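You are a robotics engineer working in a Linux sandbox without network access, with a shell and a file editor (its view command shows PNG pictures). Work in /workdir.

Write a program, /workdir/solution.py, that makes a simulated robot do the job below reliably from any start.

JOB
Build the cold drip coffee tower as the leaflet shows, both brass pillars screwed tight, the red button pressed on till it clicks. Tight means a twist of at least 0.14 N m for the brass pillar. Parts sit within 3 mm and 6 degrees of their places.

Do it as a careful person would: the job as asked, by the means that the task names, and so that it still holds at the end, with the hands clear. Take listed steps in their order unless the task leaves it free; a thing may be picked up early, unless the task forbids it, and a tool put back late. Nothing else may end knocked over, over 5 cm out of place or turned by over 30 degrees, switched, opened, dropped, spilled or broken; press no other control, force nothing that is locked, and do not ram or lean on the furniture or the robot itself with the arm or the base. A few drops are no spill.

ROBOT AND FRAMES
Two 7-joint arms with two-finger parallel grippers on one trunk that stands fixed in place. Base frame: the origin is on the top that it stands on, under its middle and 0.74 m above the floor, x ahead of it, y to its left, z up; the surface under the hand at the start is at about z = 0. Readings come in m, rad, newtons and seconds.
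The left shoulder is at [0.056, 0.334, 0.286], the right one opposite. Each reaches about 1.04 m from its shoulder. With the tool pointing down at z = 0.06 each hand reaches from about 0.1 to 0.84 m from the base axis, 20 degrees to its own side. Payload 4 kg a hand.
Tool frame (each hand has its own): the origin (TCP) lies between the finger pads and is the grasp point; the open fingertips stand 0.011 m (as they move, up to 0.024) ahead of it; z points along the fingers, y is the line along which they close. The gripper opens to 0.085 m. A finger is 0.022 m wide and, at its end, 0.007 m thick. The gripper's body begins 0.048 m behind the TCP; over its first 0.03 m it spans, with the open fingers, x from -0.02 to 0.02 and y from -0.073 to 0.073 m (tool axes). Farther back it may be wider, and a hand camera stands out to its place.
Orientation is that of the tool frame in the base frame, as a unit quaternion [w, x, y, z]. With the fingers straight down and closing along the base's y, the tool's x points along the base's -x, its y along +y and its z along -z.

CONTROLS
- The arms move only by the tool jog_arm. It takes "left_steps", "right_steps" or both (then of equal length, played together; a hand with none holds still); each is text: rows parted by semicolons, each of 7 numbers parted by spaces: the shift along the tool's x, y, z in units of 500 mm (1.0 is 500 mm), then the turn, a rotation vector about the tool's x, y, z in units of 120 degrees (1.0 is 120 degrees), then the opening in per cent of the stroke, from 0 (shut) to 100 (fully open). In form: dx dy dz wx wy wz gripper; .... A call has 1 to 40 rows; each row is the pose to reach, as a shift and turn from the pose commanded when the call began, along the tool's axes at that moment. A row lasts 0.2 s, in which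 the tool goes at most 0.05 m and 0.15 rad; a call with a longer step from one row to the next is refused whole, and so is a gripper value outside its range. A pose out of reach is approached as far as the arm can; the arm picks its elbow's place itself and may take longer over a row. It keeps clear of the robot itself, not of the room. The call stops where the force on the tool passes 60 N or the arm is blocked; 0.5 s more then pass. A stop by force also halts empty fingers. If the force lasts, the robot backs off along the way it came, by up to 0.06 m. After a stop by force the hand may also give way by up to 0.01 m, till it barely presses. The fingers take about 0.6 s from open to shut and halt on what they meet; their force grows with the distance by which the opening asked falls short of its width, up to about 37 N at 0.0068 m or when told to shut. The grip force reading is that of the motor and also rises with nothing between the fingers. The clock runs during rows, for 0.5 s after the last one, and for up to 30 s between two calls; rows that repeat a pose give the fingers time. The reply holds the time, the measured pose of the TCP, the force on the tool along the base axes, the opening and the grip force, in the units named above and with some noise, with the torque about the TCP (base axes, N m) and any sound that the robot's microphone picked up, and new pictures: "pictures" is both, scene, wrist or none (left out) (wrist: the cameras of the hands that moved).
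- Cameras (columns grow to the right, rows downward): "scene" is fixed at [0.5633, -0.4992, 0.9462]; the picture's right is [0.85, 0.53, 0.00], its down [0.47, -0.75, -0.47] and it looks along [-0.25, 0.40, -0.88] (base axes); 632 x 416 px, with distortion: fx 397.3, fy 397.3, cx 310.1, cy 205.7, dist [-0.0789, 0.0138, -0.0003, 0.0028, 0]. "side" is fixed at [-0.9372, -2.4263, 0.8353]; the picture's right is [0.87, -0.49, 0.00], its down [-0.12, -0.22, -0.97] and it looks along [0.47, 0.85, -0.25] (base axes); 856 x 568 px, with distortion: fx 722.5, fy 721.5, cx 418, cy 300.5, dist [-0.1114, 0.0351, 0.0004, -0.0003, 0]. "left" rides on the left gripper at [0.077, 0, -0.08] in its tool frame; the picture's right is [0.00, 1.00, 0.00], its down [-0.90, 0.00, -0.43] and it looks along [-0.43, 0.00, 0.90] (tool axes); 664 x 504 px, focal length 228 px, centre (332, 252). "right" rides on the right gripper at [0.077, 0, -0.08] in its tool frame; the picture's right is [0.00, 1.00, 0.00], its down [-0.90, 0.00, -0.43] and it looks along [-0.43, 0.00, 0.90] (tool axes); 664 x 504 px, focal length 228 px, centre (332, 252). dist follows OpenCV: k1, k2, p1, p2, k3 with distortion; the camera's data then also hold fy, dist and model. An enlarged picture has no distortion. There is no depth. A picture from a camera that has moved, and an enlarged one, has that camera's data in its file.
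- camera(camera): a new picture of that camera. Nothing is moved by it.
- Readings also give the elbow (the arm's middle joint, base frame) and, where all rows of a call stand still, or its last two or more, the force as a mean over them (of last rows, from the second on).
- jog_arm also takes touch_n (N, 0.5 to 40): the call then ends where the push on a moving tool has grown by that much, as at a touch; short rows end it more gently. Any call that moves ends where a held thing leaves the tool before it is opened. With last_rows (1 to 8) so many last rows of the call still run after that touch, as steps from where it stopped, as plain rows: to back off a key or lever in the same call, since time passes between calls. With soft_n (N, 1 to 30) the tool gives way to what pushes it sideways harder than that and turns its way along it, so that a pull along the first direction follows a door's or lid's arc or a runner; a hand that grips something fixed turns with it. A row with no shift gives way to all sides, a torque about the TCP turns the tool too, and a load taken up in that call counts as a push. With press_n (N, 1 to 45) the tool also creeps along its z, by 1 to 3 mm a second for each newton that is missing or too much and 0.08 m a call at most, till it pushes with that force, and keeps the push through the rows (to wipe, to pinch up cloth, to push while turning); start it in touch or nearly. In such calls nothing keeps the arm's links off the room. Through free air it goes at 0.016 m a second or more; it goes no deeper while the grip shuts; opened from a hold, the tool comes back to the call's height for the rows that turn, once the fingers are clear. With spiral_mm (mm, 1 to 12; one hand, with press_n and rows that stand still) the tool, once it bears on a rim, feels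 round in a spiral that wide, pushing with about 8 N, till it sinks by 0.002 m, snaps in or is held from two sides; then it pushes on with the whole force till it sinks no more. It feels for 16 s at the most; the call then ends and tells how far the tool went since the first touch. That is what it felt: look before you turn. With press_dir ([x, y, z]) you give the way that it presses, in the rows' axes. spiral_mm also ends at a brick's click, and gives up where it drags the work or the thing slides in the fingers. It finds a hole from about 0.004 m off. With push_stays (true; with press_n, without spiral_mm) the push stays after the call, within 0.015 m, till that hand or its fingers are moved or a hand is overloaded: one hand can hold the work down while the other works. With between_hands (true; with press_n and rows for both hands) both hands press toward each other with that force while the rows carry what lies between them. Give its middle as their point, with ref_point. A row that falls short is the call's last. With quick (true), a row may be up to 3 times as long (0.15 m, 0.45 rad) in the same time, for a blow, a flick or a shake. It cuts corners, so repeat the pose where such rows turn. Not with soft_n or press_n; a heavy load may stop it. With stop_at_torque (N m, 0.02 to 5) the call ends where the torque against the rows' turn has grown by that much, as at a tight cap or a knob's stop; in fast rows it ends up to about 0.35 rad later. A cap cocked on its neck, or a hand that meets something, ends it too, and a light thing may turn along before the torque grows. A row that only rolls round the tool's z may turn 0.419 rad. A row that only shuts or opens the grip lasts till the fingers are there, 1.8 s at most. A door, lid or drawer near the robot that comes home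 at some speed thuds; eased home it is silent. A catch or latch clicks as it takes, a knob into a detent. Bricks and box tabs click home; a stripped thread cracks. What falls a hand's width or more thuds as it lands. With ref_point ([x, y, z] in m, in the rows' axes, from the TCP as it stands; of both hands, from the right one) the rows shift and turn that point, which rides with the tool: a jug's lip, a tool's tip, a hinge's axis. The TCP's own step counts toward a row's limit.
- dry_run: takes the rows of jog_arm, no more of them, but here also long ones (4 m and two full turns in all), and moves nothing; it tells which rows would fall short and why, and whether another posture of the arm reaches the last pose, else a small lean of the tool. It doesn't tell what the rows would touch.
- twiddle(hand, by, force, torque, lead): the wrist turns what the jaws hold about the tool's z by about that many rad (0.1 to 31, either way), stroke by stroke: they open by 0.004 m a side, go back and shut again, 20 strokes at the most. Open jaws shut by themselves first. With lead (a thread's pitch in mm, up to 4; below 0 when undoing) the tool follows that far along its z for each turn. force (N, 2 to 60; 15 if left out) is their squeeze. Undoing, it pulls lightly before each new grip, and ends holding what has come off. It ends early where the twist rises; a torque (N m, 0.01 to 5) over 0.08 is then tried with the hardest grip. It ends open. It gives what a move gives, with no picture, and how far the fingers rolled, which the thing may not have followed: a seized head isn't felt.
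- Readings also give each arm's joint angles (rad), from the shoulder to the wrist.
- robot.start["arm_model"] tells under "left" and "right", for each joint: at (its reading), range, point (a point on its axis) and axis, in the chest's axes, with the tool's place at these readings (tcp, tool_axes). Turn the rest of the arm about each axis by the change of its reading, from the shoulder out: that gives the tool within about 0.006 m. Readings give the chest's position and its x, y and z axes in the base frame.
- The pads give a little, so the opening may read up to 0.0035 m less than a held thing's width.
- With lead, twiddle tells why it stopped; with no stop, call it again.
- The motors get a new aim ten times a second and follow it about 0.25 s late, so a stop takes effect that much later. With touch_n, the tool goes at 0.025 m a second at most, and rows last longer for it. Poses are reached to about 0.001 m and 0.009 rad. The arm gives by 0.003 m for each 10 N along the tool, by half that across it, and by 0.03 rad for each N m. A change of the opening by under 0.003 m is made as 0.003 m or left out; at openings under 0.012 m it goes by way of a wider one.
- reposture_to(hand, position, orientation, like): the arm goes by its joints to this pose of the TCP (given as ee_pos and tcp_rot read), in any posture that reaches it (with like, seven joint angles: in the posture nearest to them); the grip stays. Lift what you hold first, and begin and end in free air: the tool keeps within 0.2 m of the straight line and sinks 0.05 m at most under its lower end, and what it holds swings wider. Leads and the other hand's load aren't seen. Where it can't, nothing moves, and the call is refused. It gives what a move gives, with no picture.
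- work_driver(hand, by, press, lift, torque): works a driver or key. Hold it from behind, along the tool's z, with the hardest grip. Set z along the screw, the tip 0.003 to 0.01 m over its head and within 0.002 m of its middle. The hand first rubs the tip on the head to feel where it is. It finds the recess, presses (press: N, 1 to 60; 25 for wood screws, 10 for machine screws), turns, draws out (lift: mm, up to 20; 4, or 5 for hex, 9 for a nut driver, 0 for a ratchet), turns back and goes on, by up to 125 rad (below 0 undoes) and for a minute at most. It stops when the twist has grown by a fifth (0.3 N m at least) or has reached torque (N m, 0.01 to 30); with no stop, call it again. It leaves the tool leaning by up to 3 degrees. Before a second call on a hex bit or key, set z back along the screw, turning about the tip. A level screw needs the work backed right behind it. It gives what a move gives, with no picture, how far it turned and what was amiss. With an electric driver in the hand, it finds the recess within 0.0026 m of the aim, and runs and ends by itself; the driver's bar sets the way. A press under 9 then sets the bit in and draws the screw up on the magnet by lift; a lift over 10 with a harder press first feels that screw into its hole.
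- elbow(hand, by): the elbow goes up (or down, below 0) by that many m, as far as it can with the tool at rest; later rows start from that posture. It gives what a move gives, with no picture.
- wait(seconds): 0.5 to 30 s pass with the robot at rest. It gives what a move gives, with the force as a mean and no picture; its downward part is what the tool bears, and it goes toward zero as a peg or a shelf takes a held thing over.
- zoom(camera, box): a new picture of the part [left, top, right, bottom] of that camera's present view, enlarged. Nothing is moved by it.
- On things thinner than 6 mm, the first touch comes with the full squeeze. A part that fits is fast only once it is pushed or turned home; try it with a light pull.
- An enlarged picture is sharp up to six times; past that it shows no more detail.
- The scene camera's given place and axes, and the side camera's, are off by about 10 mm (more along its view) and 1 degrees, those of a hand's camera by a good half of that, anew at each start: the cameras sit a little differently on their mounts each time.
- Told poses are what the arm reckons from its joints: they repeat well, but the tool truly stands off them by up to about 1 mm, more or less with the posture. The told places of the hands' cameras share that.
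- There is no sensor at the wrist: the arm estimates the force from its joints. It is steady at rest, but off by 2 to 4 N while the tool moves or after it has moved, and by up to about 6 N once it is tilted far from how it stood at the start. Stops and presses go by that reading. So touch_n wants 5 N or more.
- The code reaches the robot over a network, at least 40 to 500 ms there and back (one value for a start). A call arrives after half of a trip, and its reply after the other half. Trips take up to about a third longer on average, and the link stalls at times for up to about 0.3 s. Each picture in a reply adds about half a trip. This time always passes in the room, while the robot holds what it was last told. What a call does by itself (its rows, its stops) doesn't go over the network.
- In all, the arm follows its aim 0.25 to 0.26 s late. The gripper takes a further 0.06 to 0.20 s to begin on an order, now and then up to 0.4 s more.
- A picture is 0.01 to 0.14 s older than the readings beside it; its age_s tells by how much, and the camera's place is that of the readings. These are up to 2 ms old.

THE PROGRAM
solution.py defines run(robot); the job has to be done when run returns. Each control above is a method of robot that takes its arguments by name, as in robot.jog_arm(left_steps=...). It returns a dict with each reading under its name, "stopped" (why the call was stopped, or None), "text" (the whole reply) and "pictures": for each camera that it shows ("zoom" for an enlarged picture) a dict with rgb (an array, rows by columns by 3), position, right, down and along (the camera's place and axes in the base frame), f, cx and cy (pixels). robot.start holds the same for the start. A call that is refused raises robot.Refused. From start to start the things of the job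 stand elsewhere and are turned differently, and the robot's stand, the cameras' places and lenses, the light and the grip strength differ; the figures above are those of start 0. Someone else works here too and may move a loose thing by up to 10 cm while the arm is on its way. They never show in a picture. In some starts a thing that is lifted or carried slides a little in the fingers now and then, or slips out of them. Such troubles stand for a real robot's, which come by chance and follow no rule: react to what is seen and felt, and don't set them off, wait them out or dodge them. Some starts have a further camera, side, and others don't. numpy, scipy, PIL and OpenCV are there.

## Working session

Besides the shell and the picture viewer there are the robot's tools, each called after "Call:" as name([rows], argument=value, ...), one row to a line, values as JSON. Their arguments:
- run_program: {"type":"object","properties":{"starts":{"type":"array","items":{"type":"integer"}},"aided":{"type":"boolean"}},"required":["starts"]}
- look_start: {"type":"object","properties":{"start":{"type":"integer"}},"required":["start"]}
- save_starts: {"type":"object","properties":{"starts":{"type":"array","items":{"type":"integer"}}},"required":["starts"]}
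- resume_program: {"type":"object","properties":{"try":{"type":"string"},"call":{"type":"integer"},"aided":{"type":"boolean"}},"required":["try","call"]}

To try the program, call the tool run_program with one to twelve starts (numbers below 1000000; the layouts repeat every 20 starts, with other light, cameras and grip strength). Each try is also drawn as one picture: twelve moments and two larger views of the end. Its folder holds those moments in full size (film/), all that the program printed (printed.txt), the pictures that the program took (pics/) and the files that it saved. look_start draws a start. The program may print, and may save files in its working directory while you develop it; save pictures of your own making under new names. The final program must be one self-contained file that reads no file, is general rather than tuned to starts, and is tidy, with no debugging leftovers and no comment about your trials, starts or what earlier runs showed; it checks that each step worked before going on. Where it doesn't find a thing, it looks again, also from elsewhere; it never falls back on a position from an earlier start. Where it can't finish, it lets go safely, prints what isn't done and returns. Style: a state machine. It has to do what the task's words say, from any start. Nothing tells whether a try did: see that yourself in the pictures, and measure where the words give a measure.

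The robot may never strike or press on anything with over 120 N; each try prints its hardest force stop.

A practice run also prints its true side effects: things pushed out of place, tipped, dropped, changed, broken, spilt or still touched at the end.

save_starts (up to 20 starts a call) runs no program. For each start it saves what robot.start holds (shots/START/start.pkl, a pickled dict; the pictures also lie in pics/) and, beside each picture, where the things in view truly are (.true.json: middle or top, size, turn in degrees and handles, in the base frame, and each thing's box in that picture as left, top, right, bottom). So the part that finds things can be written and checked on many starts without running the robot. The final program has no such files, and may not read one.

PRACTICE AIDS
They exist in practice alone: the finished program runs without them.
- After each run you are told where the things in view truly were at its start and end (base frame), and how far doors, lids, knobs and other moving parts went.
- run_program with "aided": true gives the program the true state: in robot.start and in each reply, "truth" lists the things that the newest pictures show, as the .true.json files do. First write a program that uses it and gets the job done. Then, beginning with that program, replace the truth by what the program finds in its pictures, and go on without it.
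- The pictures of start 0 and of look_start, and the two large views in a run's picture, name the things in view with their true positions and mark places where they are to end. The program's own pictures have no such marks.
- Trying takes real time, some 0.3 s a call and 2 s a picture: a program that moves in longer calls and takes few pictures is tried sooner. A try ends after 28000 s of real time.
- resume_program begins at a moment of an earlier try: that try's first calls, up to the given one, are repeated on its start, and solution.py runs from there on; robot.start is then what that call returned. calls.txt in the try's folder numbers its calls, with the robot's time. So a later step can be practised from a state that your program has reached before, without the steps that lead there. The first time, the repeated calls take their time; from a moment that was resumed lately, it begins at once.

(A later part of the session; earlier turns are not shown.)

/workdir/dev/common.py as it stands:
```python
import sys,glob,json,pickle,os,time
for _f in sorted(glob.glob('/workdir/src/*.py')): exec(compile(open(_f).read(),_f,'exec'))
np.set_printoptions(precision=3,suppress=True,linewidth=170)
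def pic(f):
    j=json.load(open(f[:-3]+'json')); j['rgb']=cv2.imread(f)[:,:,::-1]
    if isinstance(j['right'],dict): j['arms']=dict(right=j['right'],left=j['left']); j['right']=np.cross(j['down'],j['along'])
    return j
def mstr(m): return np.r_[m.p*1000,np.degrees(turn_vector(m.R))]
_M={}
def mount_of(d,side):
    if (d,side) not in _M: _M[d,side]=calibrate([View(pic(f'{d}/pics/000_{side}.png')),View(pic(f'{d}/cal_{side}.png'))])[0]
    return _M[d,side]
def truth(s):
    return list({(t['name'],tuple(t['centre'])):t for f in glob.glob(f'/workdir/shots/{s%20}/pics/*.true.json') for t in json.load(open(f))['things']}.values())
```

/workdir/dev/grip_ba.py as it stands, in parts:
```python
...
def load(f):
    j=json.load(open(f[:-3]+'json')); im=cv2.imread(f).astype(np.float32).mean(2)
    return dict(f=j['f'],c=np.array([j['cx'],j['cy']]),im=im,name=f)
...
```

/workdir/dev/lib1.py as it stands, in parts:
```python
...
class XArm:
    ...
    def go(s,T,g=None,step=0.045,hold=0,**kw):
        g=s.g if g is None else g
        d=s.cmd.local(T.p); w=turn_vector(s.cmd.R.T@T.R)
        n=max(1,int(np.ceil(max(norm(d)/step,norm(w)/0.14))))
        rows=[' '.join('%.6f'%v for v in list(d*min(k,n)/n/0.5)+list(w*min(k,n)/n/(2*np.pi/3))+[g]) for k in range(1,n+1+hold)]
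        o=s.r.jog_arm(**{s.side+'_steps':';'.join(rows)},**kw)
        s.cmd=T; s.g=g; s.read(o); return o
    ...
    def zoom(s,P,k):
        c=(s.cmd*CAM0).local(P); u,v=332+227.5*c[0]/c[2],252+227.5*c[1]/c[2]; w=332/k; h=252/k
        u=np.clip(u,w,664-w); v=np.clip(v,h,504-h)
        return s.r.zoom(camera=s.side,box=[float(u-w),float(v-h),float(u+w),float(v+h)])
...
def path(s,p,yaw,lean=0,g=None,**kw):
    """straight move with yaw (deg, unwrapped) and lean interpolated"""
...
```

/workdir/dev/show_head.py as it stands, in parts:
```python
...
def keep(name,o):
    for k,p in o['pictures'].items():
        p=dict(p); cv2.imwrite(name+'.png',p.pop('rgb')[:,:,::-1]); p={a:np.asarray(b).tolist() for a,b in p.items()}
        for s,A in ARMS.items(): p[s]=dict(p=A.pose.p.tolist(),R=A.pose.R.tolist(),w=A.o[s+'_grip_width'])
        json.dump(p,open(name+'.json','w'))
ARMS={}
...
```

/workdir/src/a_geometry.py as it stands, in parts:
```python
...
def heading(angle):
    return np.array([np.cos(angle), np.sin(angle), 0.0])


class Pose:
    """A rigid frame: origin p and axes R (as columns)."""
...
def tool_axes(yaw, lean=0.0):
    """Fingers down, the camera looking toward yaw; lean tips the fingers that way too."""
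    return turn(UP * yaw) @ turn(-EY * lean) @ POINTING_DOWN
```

View /workdir/start0/pics/000_scene.png

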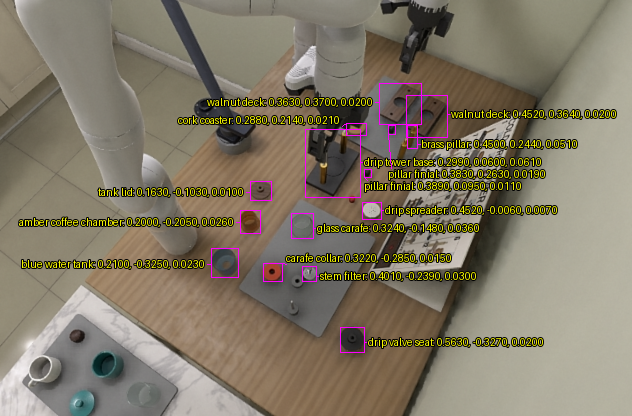

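View /workdir/dev/leaflet.png

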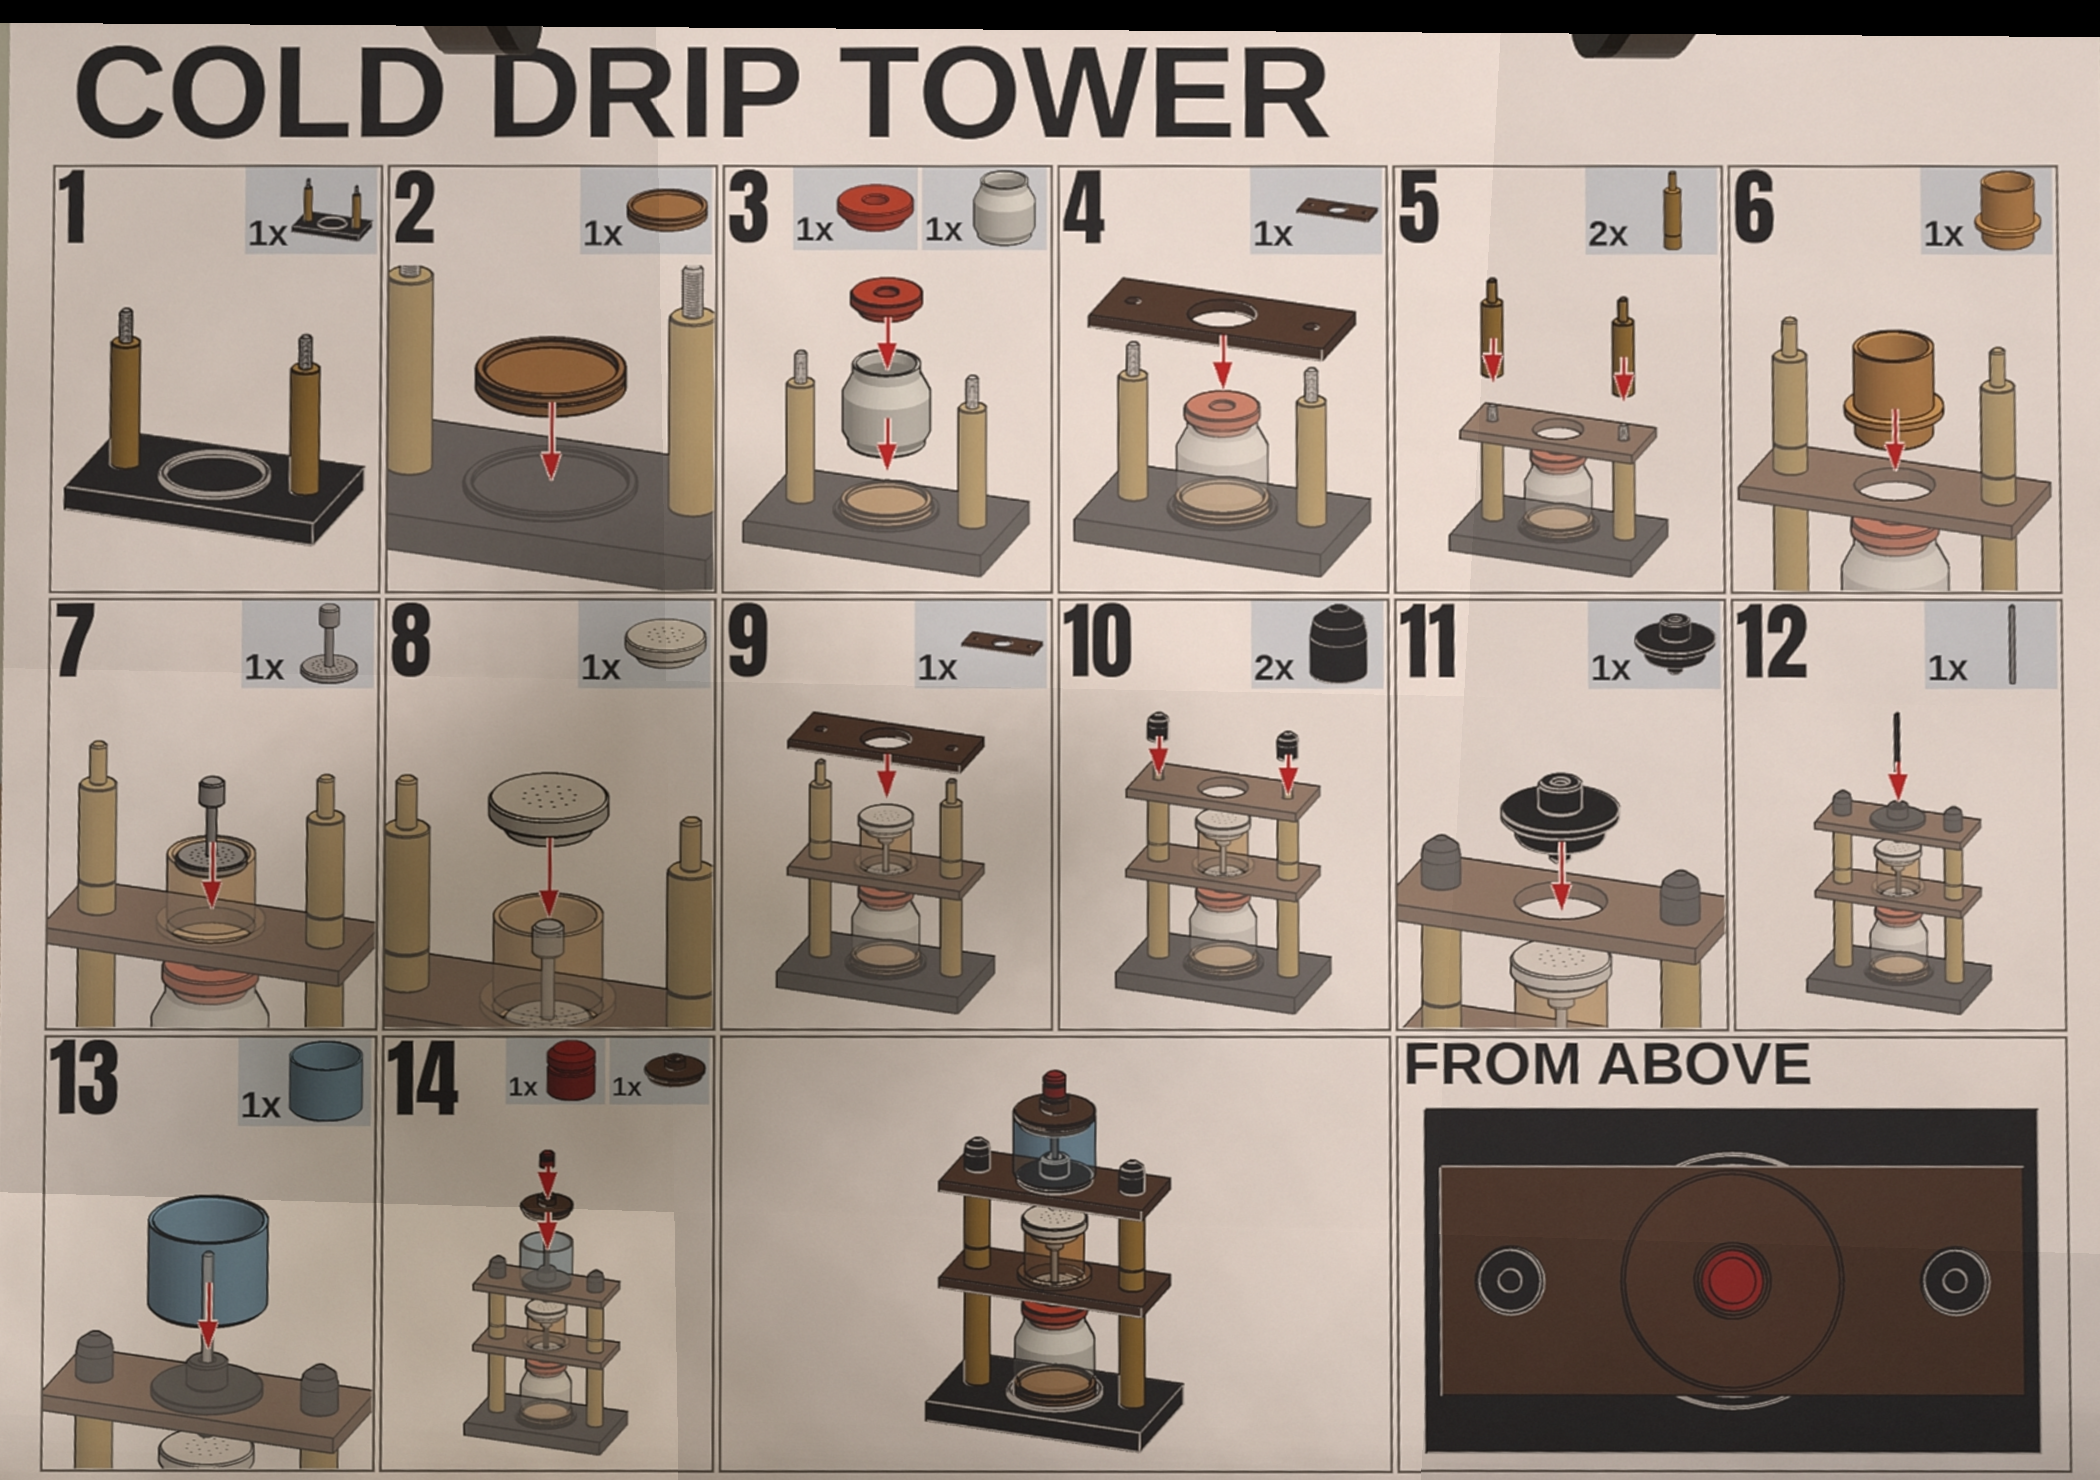

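View /workdir/dev/lay.png

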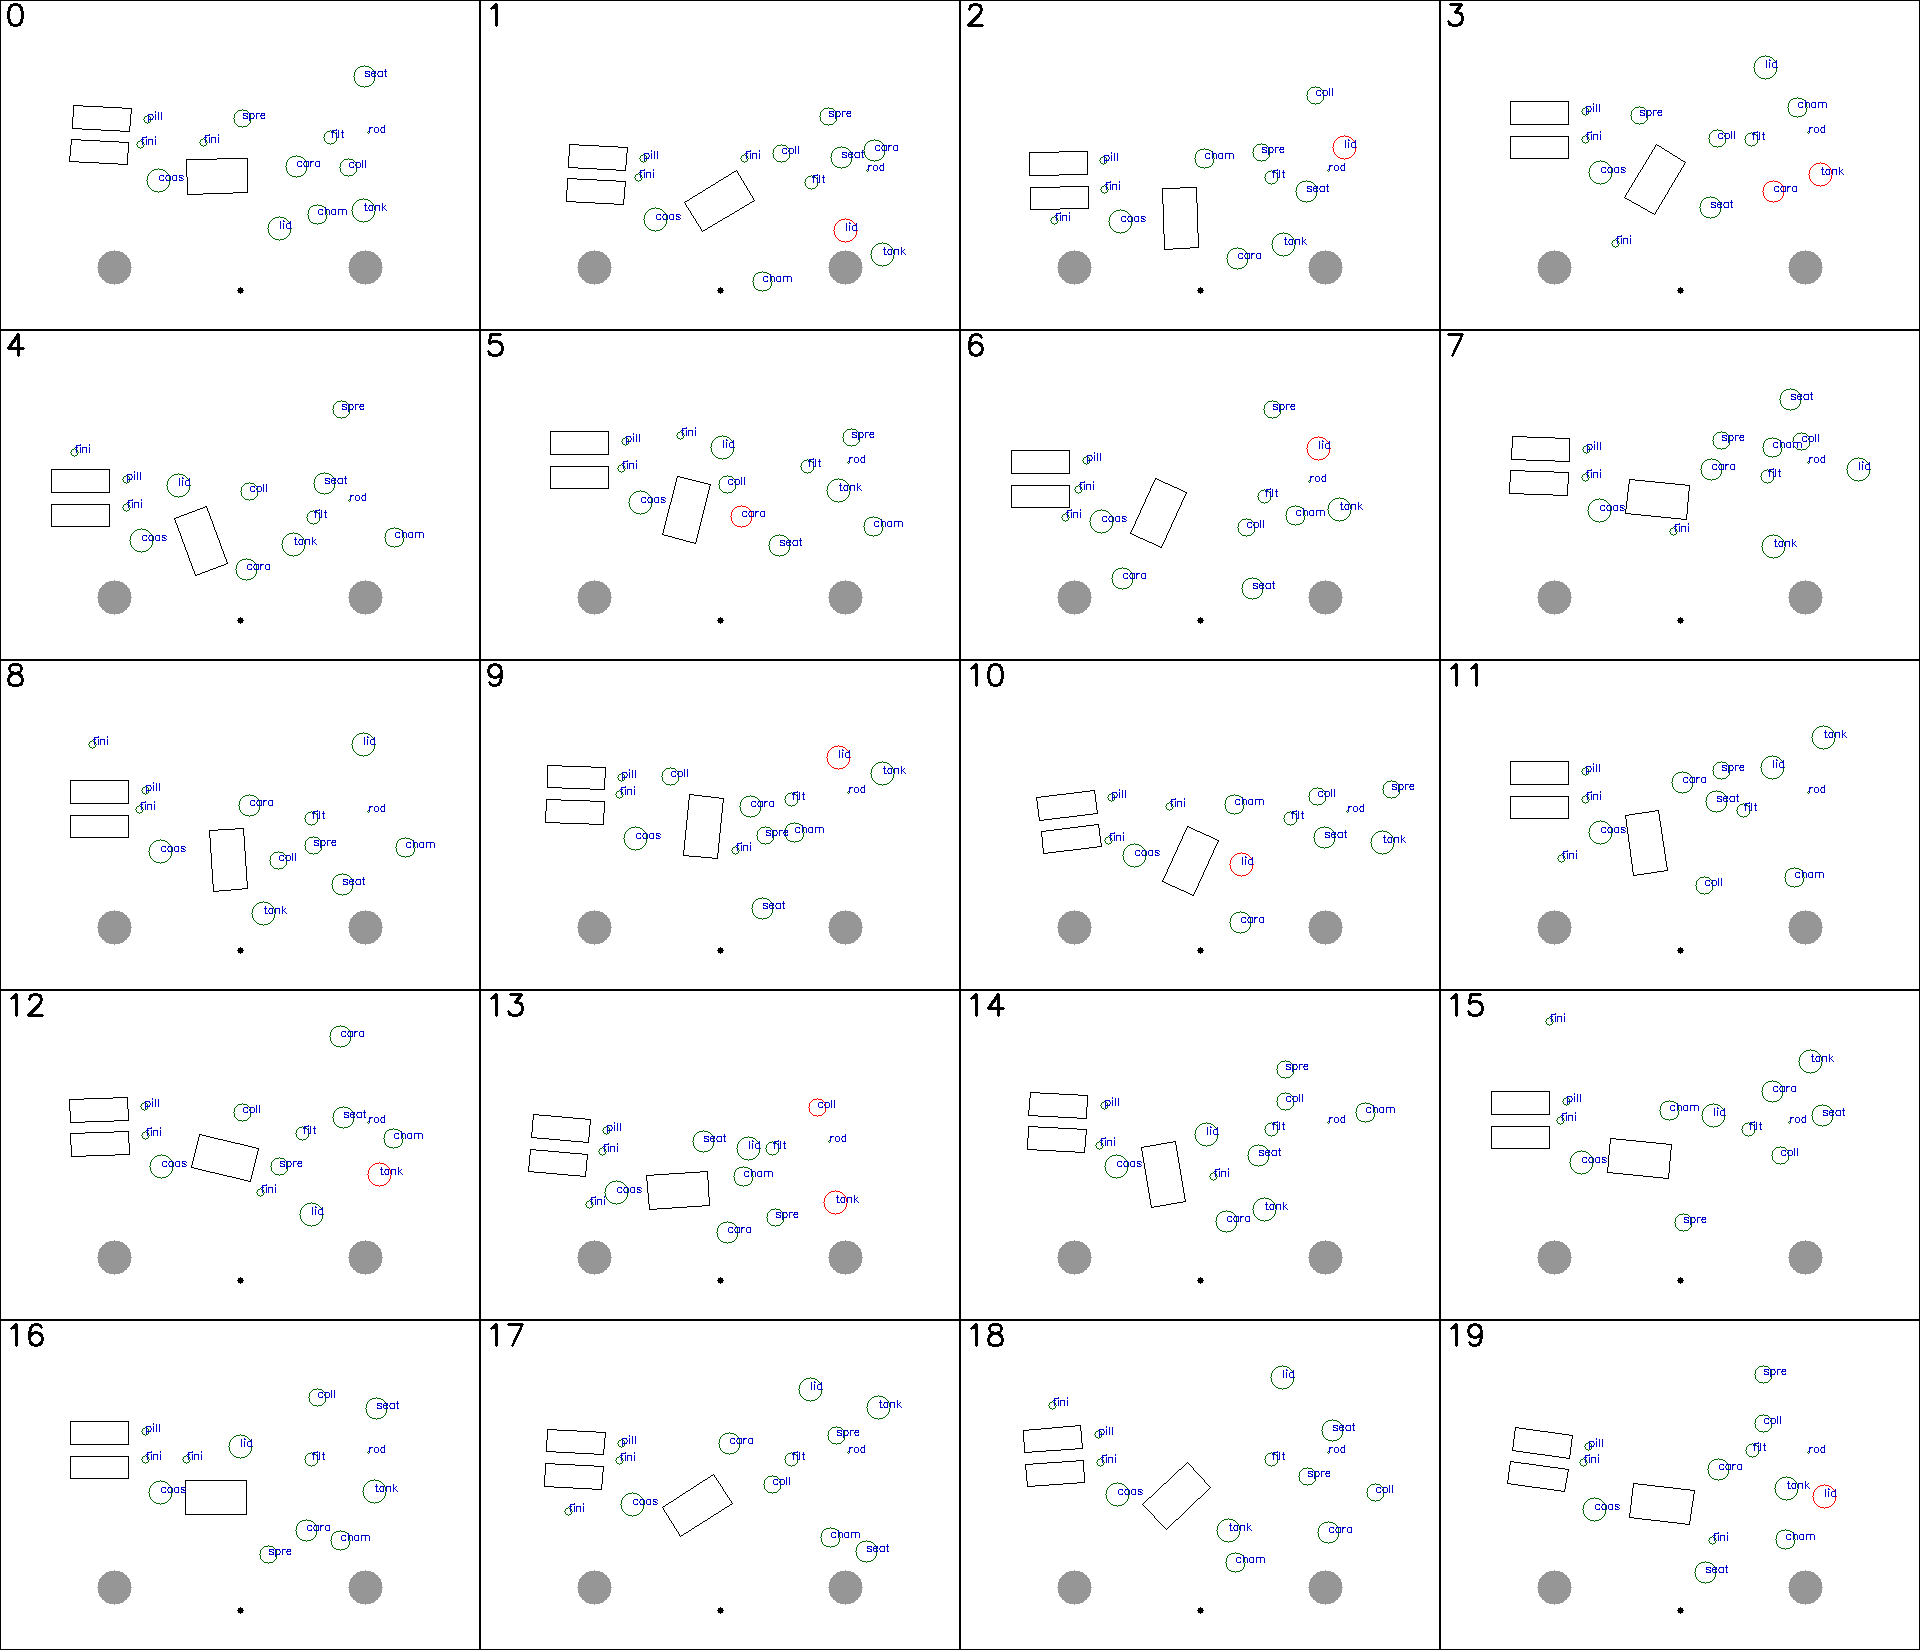

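```bash
cd /workdir; cat dev/side.py; cat dev/grid.py; ls runs/006_start0/pics runs/007_start0 runs/008_start0 shots/0/pics; python3 -c "
import json
j=json.load(open('shots/0/pics/000_scene.true.json'))
for t in j['things']: print(t)
print({k:v for k,v in j.items() if k!='things'})"
```

```text
exec(open('dev/common.py').read())
SRC={'carafe':'007_start0','collar':'007_start0','seat':'007_start16','lid':'007_start16','tank':'007_start16','coaster':'007_start3','finial':'007_start3','pillar':'007_start3','deck':'007_start3','filter':'008_start0','rod':'008_start0','button':'008_start0','chamber':'008_start2','spreader':'008_start2'}
def tool(j,side): a=j['arms'][side]; return Pose(a['p'],a['R'])
def rect(n,y0,y1,z0,z1,k,file=None,d=None,H=None):
    d=d or 'runs/'+SRC[n]; H=H or ('left' if d.endswith('start3') else 'right'); V='left' if H=='right' else 'right'
    j=pic(f'{d}/{file or n+"_side"}.png'); v=View(j,mount_of(d,V)); T=tool(j,H)
    yy,zz=np.meshgrid(np.arange(y0*k,y1*k)/k,np.arange(z0*k,z1*k)/k)
    P=T.apply(np.stack([yy*0,yy,zz] if file not in('hand180','hand180b') else [yy,yy*0,zz],-1)*MM)
    im=sample(v.rgb,v.project(P),cv2.INTER_CUBIC).clip(0,255); im=(255*(im/255)**.65).astype(np.uint8)[:,:,::-1].copy(); o=im.copy()
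    st=5 if k>4 else 10
    for y in range(y0,y1):
        if y%st==0: cv2.line(o,((y-y0)*k,0),((y-y0)*k,9999),(255,0,255),1); (y%(2*st)==0) and cv2.putText(im,str(y),((y-y0)*k+2,10),0,.35,(0,0,255))
    for z in range(z0,z1):
        if z%st==0: cv2.line(o,(0,(z-z0)*k),(9999,(z-z0)*k),(255,0,255),1); cv2.putText(im,str(z),(0,(z-z0)*k-2),0,.35,(0,0,255))
    im=cv2.addWeighted(im,.8,o,.2,0); cv2.putText(im,n,(30,25),0,.6,(255,0,0),2); return im
if __name__=='__main__':
    for d in('007_start0','008_start0','007_start16','007_start3','008_start3','008_start2'):
        for s in('right','left'):
            t=time.time(); m,q=calibrate([View(pic(f'runs/{d}/pics/000_{s}.png')),View(pic(f'runs/{d}/cal_{s}.png'))]); print(d,s,mstr(m),round(q,2),round(time.time()-t,2))
    A=[rect(n,-33,33,z,z+66,9) for n,z in(('carafe',-28),('chamber',-10),('tank',-14),('seat',-2),('filter',5),('lid',-10))]
    cv2.imwrite('dev/t.png',np.vstack([np.hstack(A[:3]),np.hstack(A[3:])]))
    A=[rect(n,-33,33,z,z+22,9) for n,z in(('collar',9),('spreader',9),('coaster',3))]
    B=[rect(n,-12,12,z,z+28,18) for n,z in(('finial',6),('button',10))]+[rect('pillar',-12,12,z,z+28,18) for z in(-28,42)]
    B=np.hstack(B); cv2.imwrite('dev/t2.png',np.vstack([np.hstack(A)[:,:B.shape[1]],B]))
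    cv2.imwrite('dev/t3.png',np.hstack([rect('h',-110,110,-230,30,3,f,'runs/008_start3') for f in('hand180','hand90')]+[rect('h',-70,70,-230,30,3,'hand90b','runs/008_start3')]))
import cv2,numpy as np,sys
# usage: grid.py out cols width files...
out=sys.argv[1]; cols=int(sys.argv[2]); w=int(sys.argv[3]); a=[]
for f in sys.argv[4:]:
    im=cv2.imread(f); h=int(w*504/664)
    im=cv2.resize(im,(w,h),interpolation=cv2.INTER_AREA); cv2.putText(im,f.split('/')[-1][:-4],(3,14),0,.45,(0,255,255),1); a.append(im)
while len(a)%cols: a.append(a[0]*0)
cv2.imwrite(out,np.vstack([np.hstack(a[i:i+cols]) for i in range(0,len(a),cols)]))
runs/006_start0/pics:
000_left.json
000_left.png
000_right.json
000_right.png
000_scene.json
000_scene.png
000_side.json
000_side.png
001_zoom.json
001_zoom.png
002_zoom.json
002_zoom.png
005_right.json
005_right.png
008_right.json
008_right.png
010_right.json
010_right.png
013_right.json
013_right.png
017_left.json
017_left.png
020_left.json
020_left.png
022_left.json
022_left.png

runs/007_start0:
button_look.json
button_look.png
button_own.json
button_own.png
button_side.json
button_side.png
button_under.json
button_under.png
cal_left.json
cal_left.png
cal_right.json
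cal_right.png
calls.txt
carafe_look.json
carafe_look.png
carafe_own.json
carafe_own.png
carafe_side.json
carafe_side.png
carafe_under.json
carafe_under.png
carafe_wide.json
carafe_wide.png
chamber_look.json
chamber_look.png
chamber_own.json
chamber_own.png
chamber_side.json
chamber_side.png
chamber_under.json
chamber_under.png
collar_look.json
collar_look.png
collar_own.json
collar_own.png
collar_side.json
collar_side.png
collar_under.json
collar_under.png
film
film.png
filter_look.json
filter_look.png
filter_own.json
filter_own.png
filter_side.json
filter_side.png
filter_under.json
filter_under.png
log.txt
pics
printed.txt
rod_look.json
rod_look.png
rod_own.json
rod_own.png
rod_side.json
rod_side.png
rod_under.json
rod_under.png
solution.py

runs/008_start0:
button_look.json
button_look.png
button_own.json
button_own.png
button_side.json
button_side.png
button_under.json
button_under.png
cal_left.json
cal_left.png
cal_right.json
cal_right.png
calls.txt
film
film.png
filter_look.json
filter_look.png
filter_own.json
filter_own.png
filter_side.json
filter_side.png
filter_under.json
filter_under.png
log.txt
pics
printed.txt
rod_look.json
rod_look.png
rod_own.json
rod_own.png
rod_side.json
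rod_side.png
rod_under.json
rod_under.png
solution.py

shots/0/pics:
000_left.json
000_left.png
000_left.true.json
000_right.json
000_right.png
000_right.true.json
000_scene.json
000_scene.png
000_scene.true.json
000_side.json
000_side.png
000_side.true.json
{'name': 'drip tower base', 'centre': [0.299, 0.06, 0.061], 'size': [0.16, 0.09, 0.121], 'yaw': -89.0, 'tilt': 0, 'foot_top_z': [0.0, 0.121], 'box': [305, 129, 360, 197]}
{'name': 'cork coaster', 'centre': [0.288, 0.214, 0.021], 'size': [0.058, 0.058, 0.009], 'yaw': -93.0, 'tilt': 0, 'foot_top_z': [0.016, 0.025], 'box': [346, 123, 366, 135]}
{'name': 'glass carafe', 'centre': [0.324, -0.148, 0.036], 'size': [0.056, 0.056, 0.056], 'yaw': 165.0, 'tilt': 0, 'foot_top_z': [0.008, 0.064], 'box': [291, 213, 313, 238]}
{'name': 'carafe collar', 'centre': [0.322, -0.285, 0.015], 'size': [0.046, 0.046, 0.014], 'yaw': -98.0, 'tilt': 0, 'foot_top_z': [0.008, 0.022], 'box': [263, 263, 282, 281]}
{'name': 'walnut deck', 'centre': [0.363, 0.37, 0.02], 'size': [0.152, 0.06, 0.008], 'yaw': -93.0, 'tilt': 0, 'foot_top_z': [0.016, 0.024], 'box': [379, 83, 421, 124]}
{'name': 'walnut deck', 'centre': [0.452, 0.364, 0.02], 'size': [0.152, 0.06, 0.008], 'yaw': -93.0, 'tilt': 0, 'foot_top_z': [0.016, 0.024], 'box': [406, 95, 447, 137]}
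{'name': 'pillar finial', 'centre': [0.383, 0.263, 0.019], 'size': [0.018, 0.018, 0.023], 'yaw': 13.0, 'tilt': 0, 'foot_top_z': [0.008, 0.031], 'box': [388, 125, 395, 134]}
{'name': 'pillar finial', 'centre': [0.389, 0.095, 0.011], 'size': [0.018, 0.018, 0.023], 'yaw': 179.0, 'tilt': 0, 'foot_top_z': [0.0, 0.023], 'box': [364, 169, 371, 177]}
{'name': 'amber coffee chamber', 'centre': [0.2, -0.205, 0.026], 'size': [0.052, 0.052, 0.052], 'yaw': 171.0, 'tilt': 0, 'foot_top_z': [0.0, 0.052], 'box': [240, 210, 260, 233]}
{'name': 'stem filter', 'centre': [0.401, -0.239, 0.03], 'size': [0.034, 0.034, 0.044], 'yaw': -169.0, 'tilt': 0, 'foot_top_z': [0.008, 0.052], 'box': [302, 266, 316, 281]}
{'name': 'drip spreader', 'centre': [0.452, -0.006, 0.007], 'size': [0.046, 0.046, 0.014], 'yaw': -125.0, 'tilt': 0, 'foot_top_z': [0.0, 0.014], 'box': [362, 202, 381, 219]}
{'name': 'drip valve seat', 'centre': [0.563, -0.327, 0.02], 'size': [0.054, 0.054, 0.04], 'yaw': 154.0, 'tilt': 0, 'foot_top_z': [0.0, 0.04], 'box': [340, 327, 364, 352]}
{'name': 'valve rod', 'centre': [0.415, -0.337, 0.05], 'size': [0.005, 0.005, 0.085], 'yaw': -90.0, 'tilt': 0, 'foot_top_z': [0.008, 0.093]}
{'name': 'blue water tank', 'centre': [0.21, -0.325, 0.023], 'size': [0.058, 0.058, 0.046], 'yaw': -58.0, 'tilt': 0, 'foot_top_z': [0.0, 0.046], 'box': [211, 248, 238, 277]}
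{'name': 'tank lid', 'centre': [0.163, -0.103, 0.01], 'size': [0.058, 0.058, 0.02], 'yaw': 24.0, 'tilt': 0, 'foot_top_z': [0.0, 0.021], 'box': [250, 181, 271, 200]}
{'name': 'brass pillar', 'centre': [0.45, 0.244, 0.051], 'size': [0.018, 0.018, 0.087], 'yaw': -93.0, 'tilt': 0, 'foot_top_z': [0.008, 0.095], 'box': [407, 125, 417, 148]}
{'time_s': 0.0}
```

```bash
cd /workdir; python3 dev/grid.py dev/t.png 3 664 runs/006_start1/pics/0{05,08,10,13}_right.png runs/006_start1/pics/0{17,20,22}_left.png runs/006_start1/pics/000_{left,right}.png; cat runs/006_start1/solution.py | tail -40; cat runs/006_start1/calls.txt | cut -c1-150
```

```text
    def __init__(s, robot, side):
        s.r=robot; s.side=side; s.chain=Chain(robot.start['arm_model'][side],Pose(robot.start['chest position'])); s.g=100
        s.read(robot.start); s.cmd=s.pose
    def read(s,o):
        q=o[s.side+'_tcp_rot']; s.pose=Pose(o[s.side+'_ee_pos'],Rotation.from_quat([q[1],q[2],q[3],q[0]]).as_matrix()); s.q=np.array(o[s.side+'_joint angles']); s.o=o
        if o['stopped']: print('STOP',o['stopped']); s.cmd=s.pose
    def go(s,T,g=None,step=0.045,hold=0,**kw):
        g=s.g if g is None else g
        d=s.cmd.local(T.p); w=turn_vector(s.cmd.R.T@T.R)
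        n=max(1,int(np.ceil(max(norm(d)/step,norm(w)/0.14))))
        rows=[' '.join('%.6f'%v for v in list(d*min(k,n)/n/0.5)+list(w*min(k,n)/n/(2*np.pi/3))+[g]) for k in range(1,n+1+hold)]
        o=s.r.jog_arm(**{s.side+'_steps':';'.join(rows)},**kw)
        s.cmd=T; s.g=g; s.read(o); return o
    def best(s,T):
        q=s.chain.postures(T)
        if not len(q): return None
        P=s.chain.forward(q)[0]
        c=-P[:,3,2]*3+0.1*np.abs(q-s.q).max(1)+3*np.maximum(0,.35-s.chain.margin(q))+20*np.maximum(0,P[:,3,1]-.5)+20*np.maximum(0,.15-np.abs(P[:,3,1]))
        return q[np.argmin(c)]
    def rep(s,T):
        q=s.best(T); x,y,z,w=Rotation.from_matrix(T.R).as_quat(); t0=s.o['time']; q0=s.q
        o=s.r.reposture_to(hand=s.side,position=T.p.tolist(),orientation=[w,x,y,z],like=q.tolist())
        s.cmd=T; s.read(o); print(s.side,'rep dq',round(np.abs(q-q0).max(),2),'t',o['time'],'qerr',round(np.abs(s.q-q).max(),2),'perr',np.round(1000*(s.pose.p-T.p),1),s.q); return o
    def zoom(s,P,k):
        c=(s.cmd*CAM0).local(P); u,v=332+227.5*c[0]/c[2],252+227.5*c[1]/c[2]; w=332/k; h=252/k
        u=np.clip(u,w,664-w); v=np.clip(v,h,504-h)
        return s.r.zoom(camera=s.side,box=[float(u-w),float(v-h),float(u+w),float(v+h)])
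def at_cam(c,yaw,lean=0):
    R=tool_axes(np.radians(yaw),np.radians(lean)); return Pose(np.array(c)-R@CAM0.p,R)
SURV={'right':[([.40,-.08,.40],-10,-8),([.46,-.33,.40],-40,-8),([.27,-.44,.40],-110,-8),([.20,-.12,.40],-70,-8)],
      'left':[([.38,.14,.40],10,-8),([.42,.34,.40],30,-8),([.19,.16,.40],70,-8)]}
def run(robot):
    R=XArm(robot,'right'); L=XArm(robot,'left'); t0=time.time()
    for A in (R,L): robot.zoom(camera=A.side,box=[166,252,498,504])
    L.go(Pose([.36,.36,.33],tool_axes(.3)))
    for A in (R,L):
        for c,yaw,lean in SURV[A.side]:
            A.rep(at_cam(c,yaw,lean)); print(robot.camera(camera=A.side)['text'],round(time.time()-t0,1))
        if A is R: R.rep(Pose([.36,-.36,.33],tool_axes(-.5)))
    print(L.o['text'])
1 0.2 s zoom
2 0.5 s zoom
3 2.2 s jog_arm
4 4.0 s reposture_to
5 4.3 s camera
6 7.2 s reposture_to
7 7.4 s camera
8 10.5 s reposture_to
9 10.8 s camera
10 14.5 s reposture_to
11 14.8 s camera
12 19.3 s reposture_to
13 23.7 s reposture_to
14 23.9 s camera
15 26.4 s reposture_to
16 26.6 s camera
17 30.1 s reposture_to
18 30.3 s camera[ WARN:0@0.068] global loadsave.cpp:275 findDecoder imread_('runs/006_start1/pics/020_left.png'): can't open/read file: check file path/integrity
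Traceback (most recent call last):
  File "/workdir/dev/grid.py", line 6, in <module>
    im=cv2.resize(im,(w,h),interpolation=cv2.INTER_AREA); cv2.putText(im,f.split('/')[-1][:-4],(3,14),0,.45,(0,255,255),1); a.append(im)
cv2.error: OpenCV(4.12.0) /io/opencv/modules/imgproc/src/resize.cpp:4208: error: (-215:Assertion failed) !ssize.empty() in function 'resize'
```

View /workdir/dev/t.png

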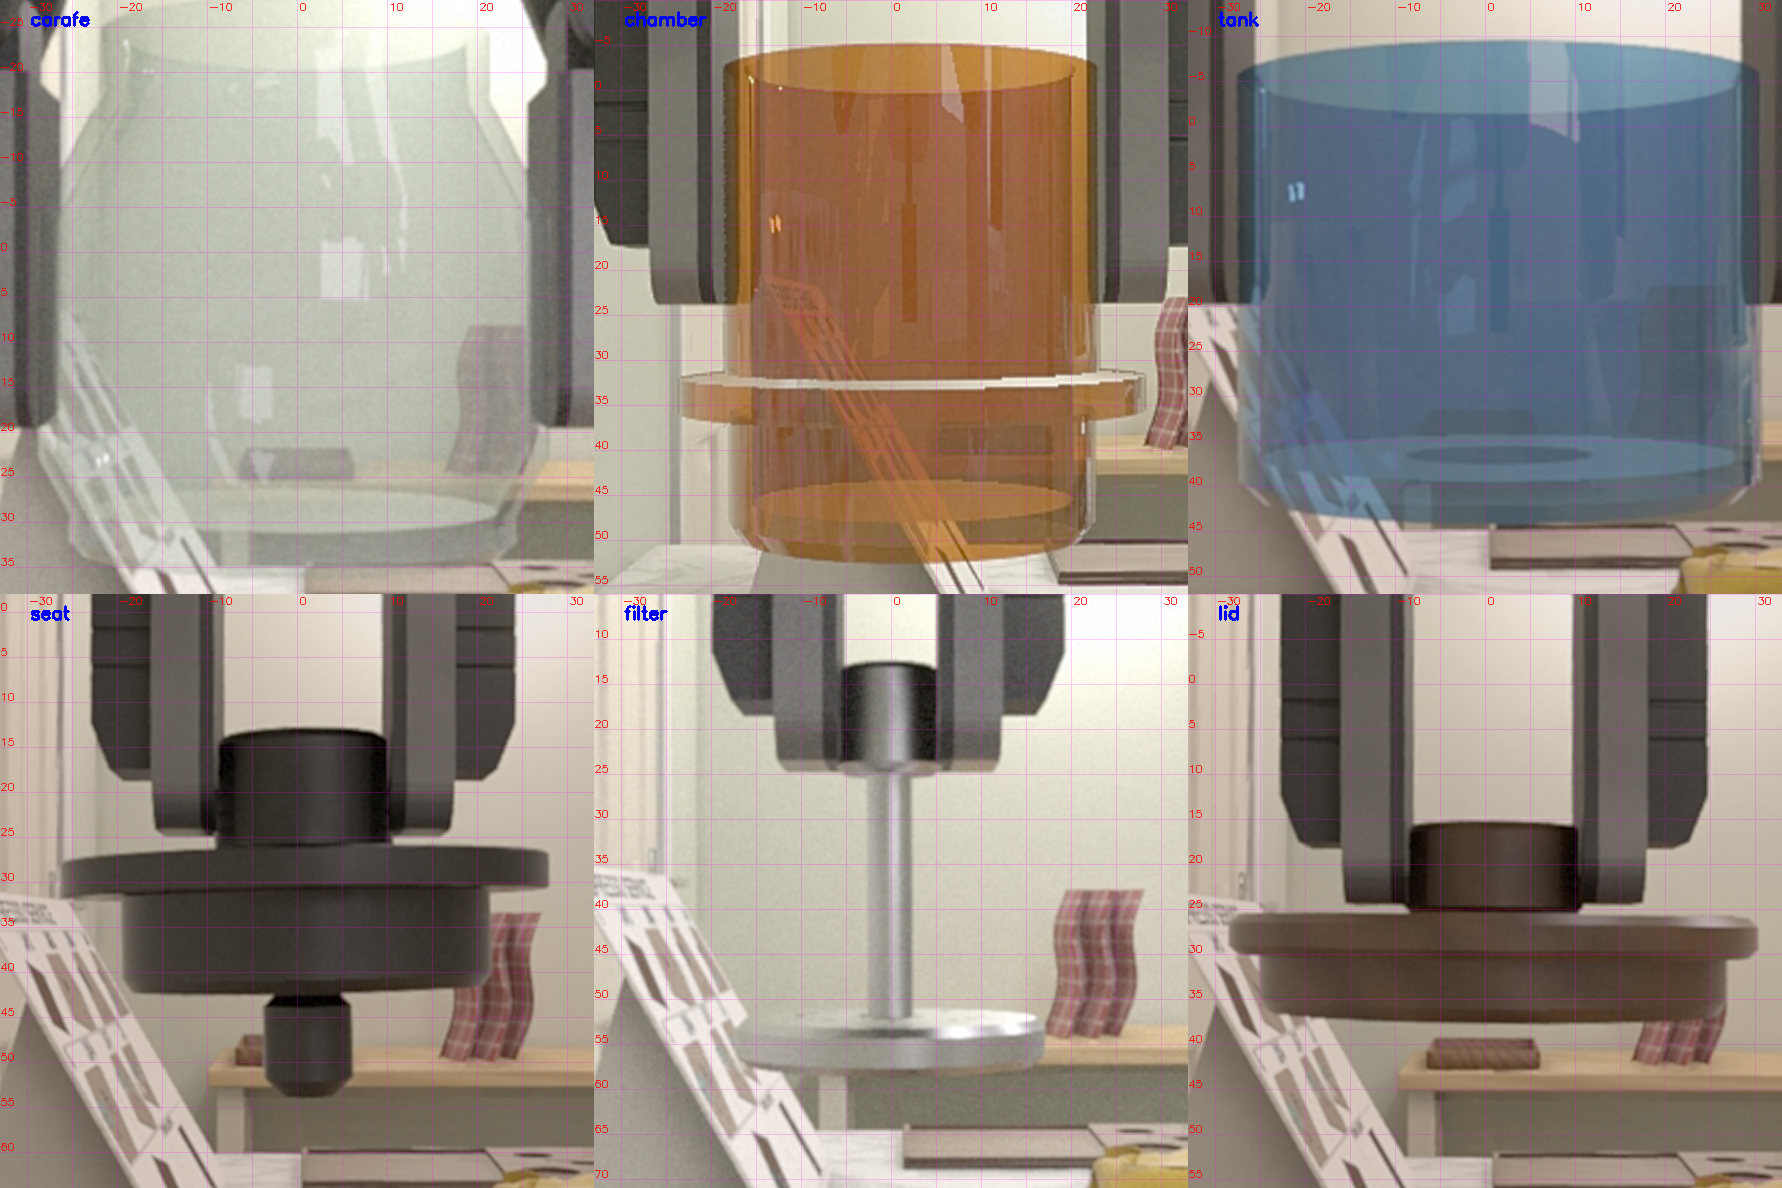

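```bash
cd /workdir; python3 dev/grid.py dev/t.png 3 664 runs/006_start1/pics/0*_right.png runs/006_start1/pics/0*_left.png
```

```text
(no output)
```

View /workdir/dev/t.png

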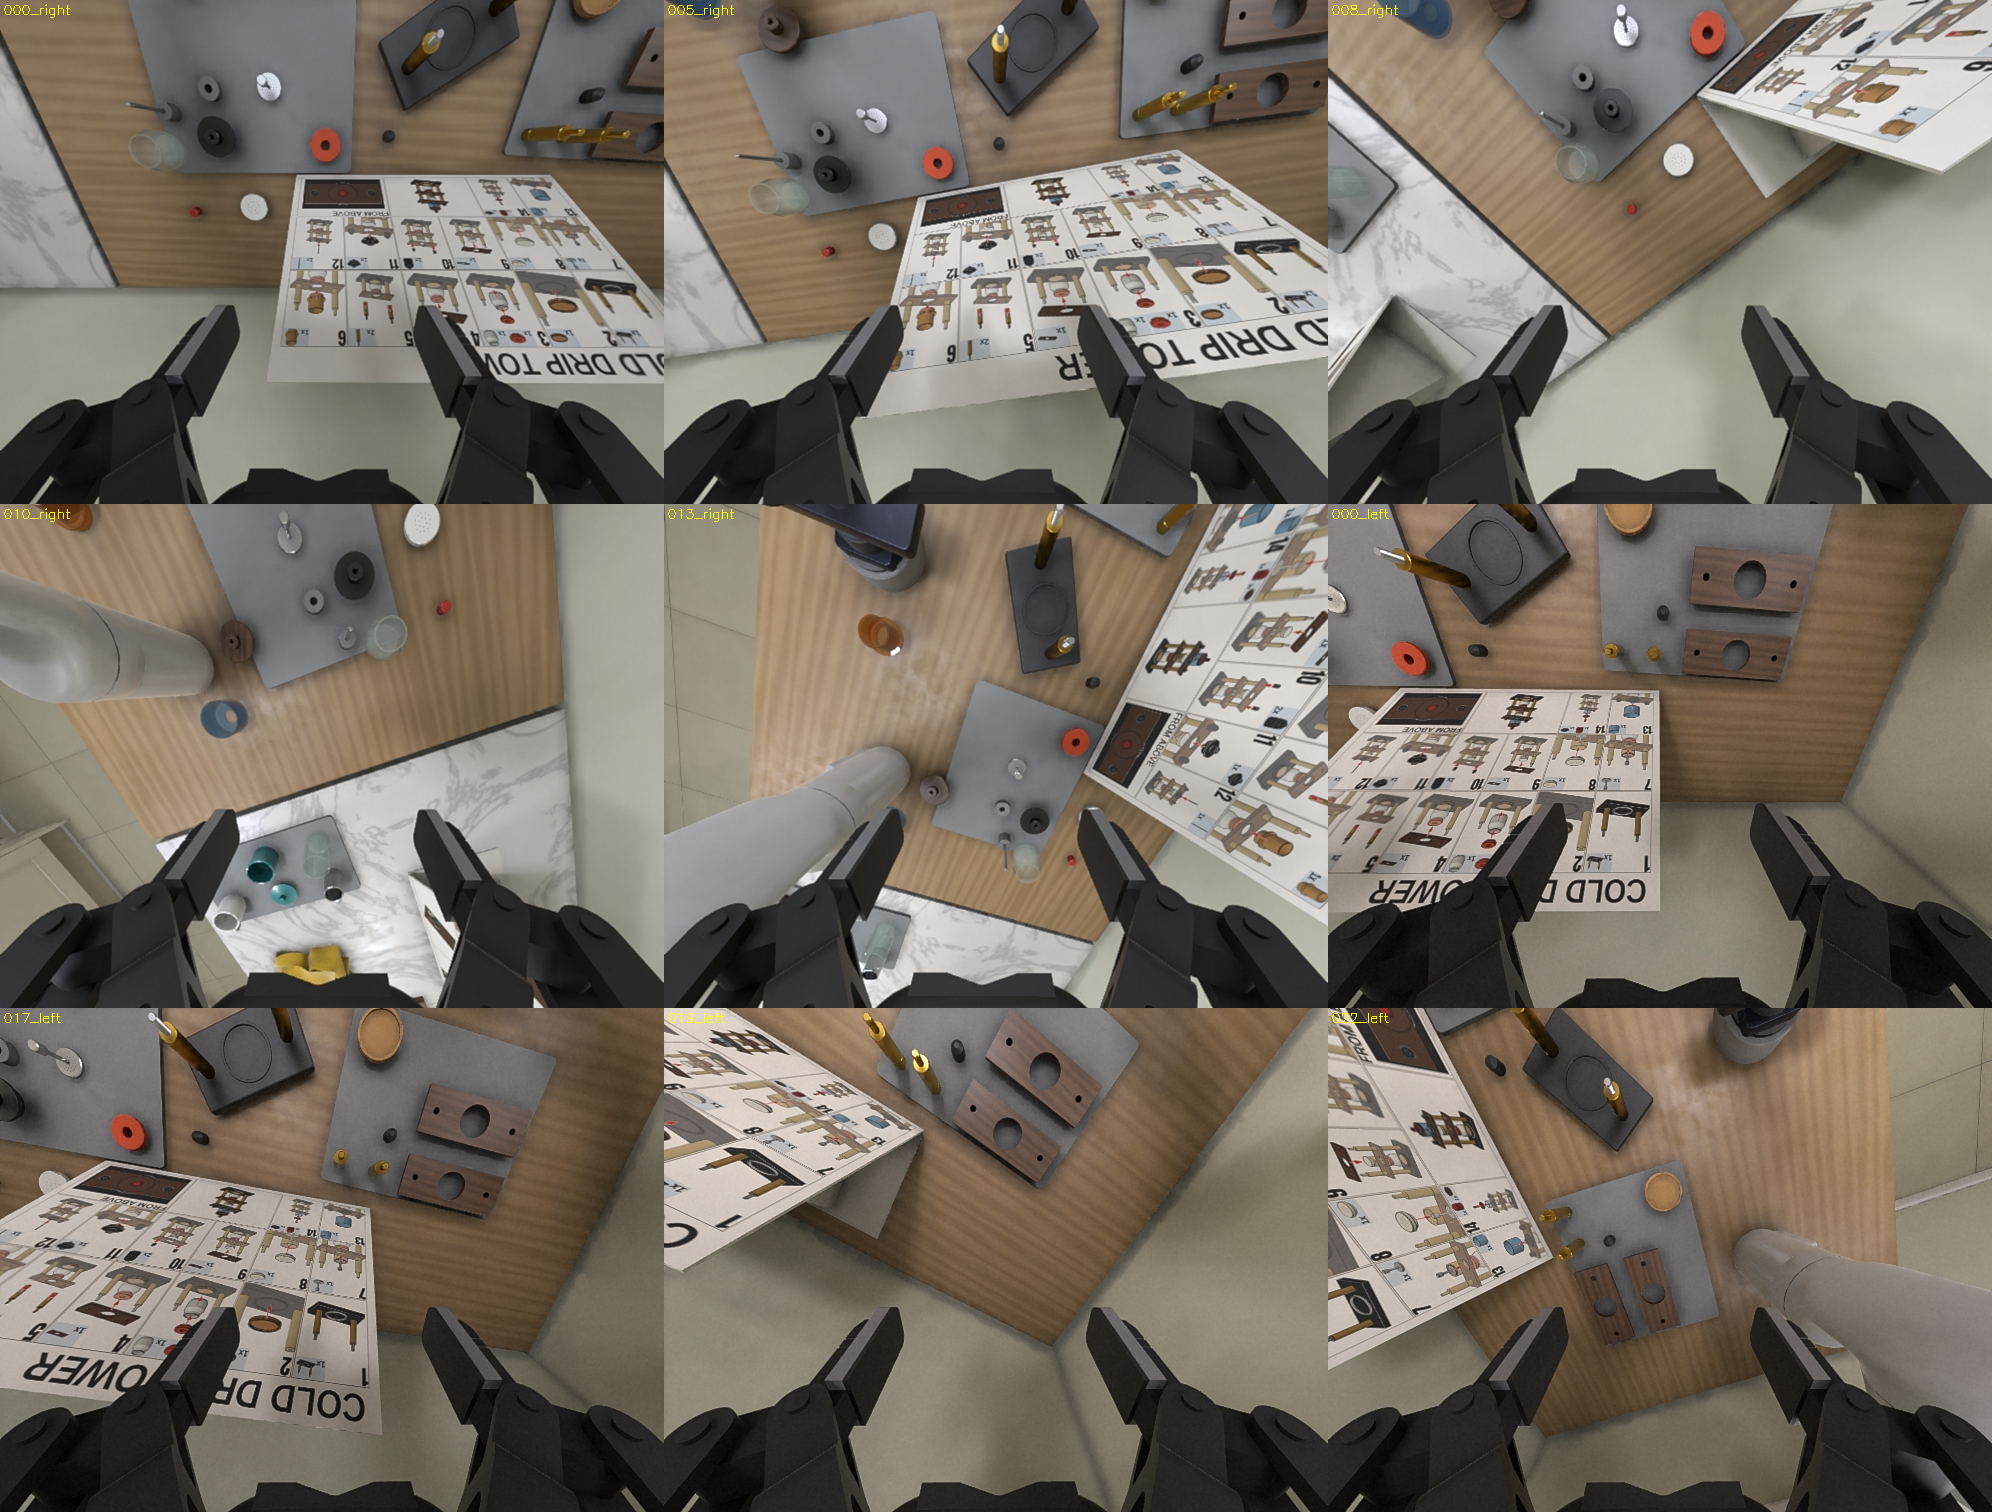

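```bash
cd /workdir; cat > dev/ex_base.py <<'EOF'
def run(robot):
    R=XArm(robot,'right'); L=XArm(robot,'left'); ARMS.update(right=R,left=L)
    for A in (R,L): keep('cal_'+A.side,robot.zoom(camera=A.side,box=[166,252,498,504]))
    T=[t for t in robot.start['truth'] if 'base' in t['name']][0] if isinstance(robot.start['truth'],list) else None
    print(T)
    c=np.array(T['centre']); c[2]=0
    L.go(Pose([.36,.40,.33],tool_axes(.3)))
    for A,views in ((R,[(0,0,.16),(50,0,.16),(-50,0,.16),(90,0,.16),(90,35,.10),(60,45,.08)]),(L,[(0,0,.16),(-60,0,.16),(-90,35,.10)])):
        for i,(yaw,lean,h) in enumerate(views):
            p=c+[0,0,h]-heading(np.radians(yaw))*(.02 if lean==0 else .11)
            A.path([p[0],p[1],.22],yaw,lean); A.path(p,yaw,lean)
            keep(f'{A.side}{i}a',A.zoom(c+[0,0,.05],1.8))
            keep(f'{A.side}{i}r',A.zoom(c+[0,0,.018],4.5))
            e=heading(np.radians(T['yaw']))*.055; e*=np.sign(e@heading(np.radians(yaw))+1e-9)
            keep(f'{A.side}{i}s',A.zoom(c+e+[0,0,.108],5))
            A.path([p[0],p[1],.22],yaw,lean)
        if A is R: R.path([.36,-.36,.33],-20,0)
EOF
cat src/a_geometry.py src/b_chain.py dev/lib1.py dev/show_head.py dev/ex_base.py > solution.py
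```

```text
(no output)
```

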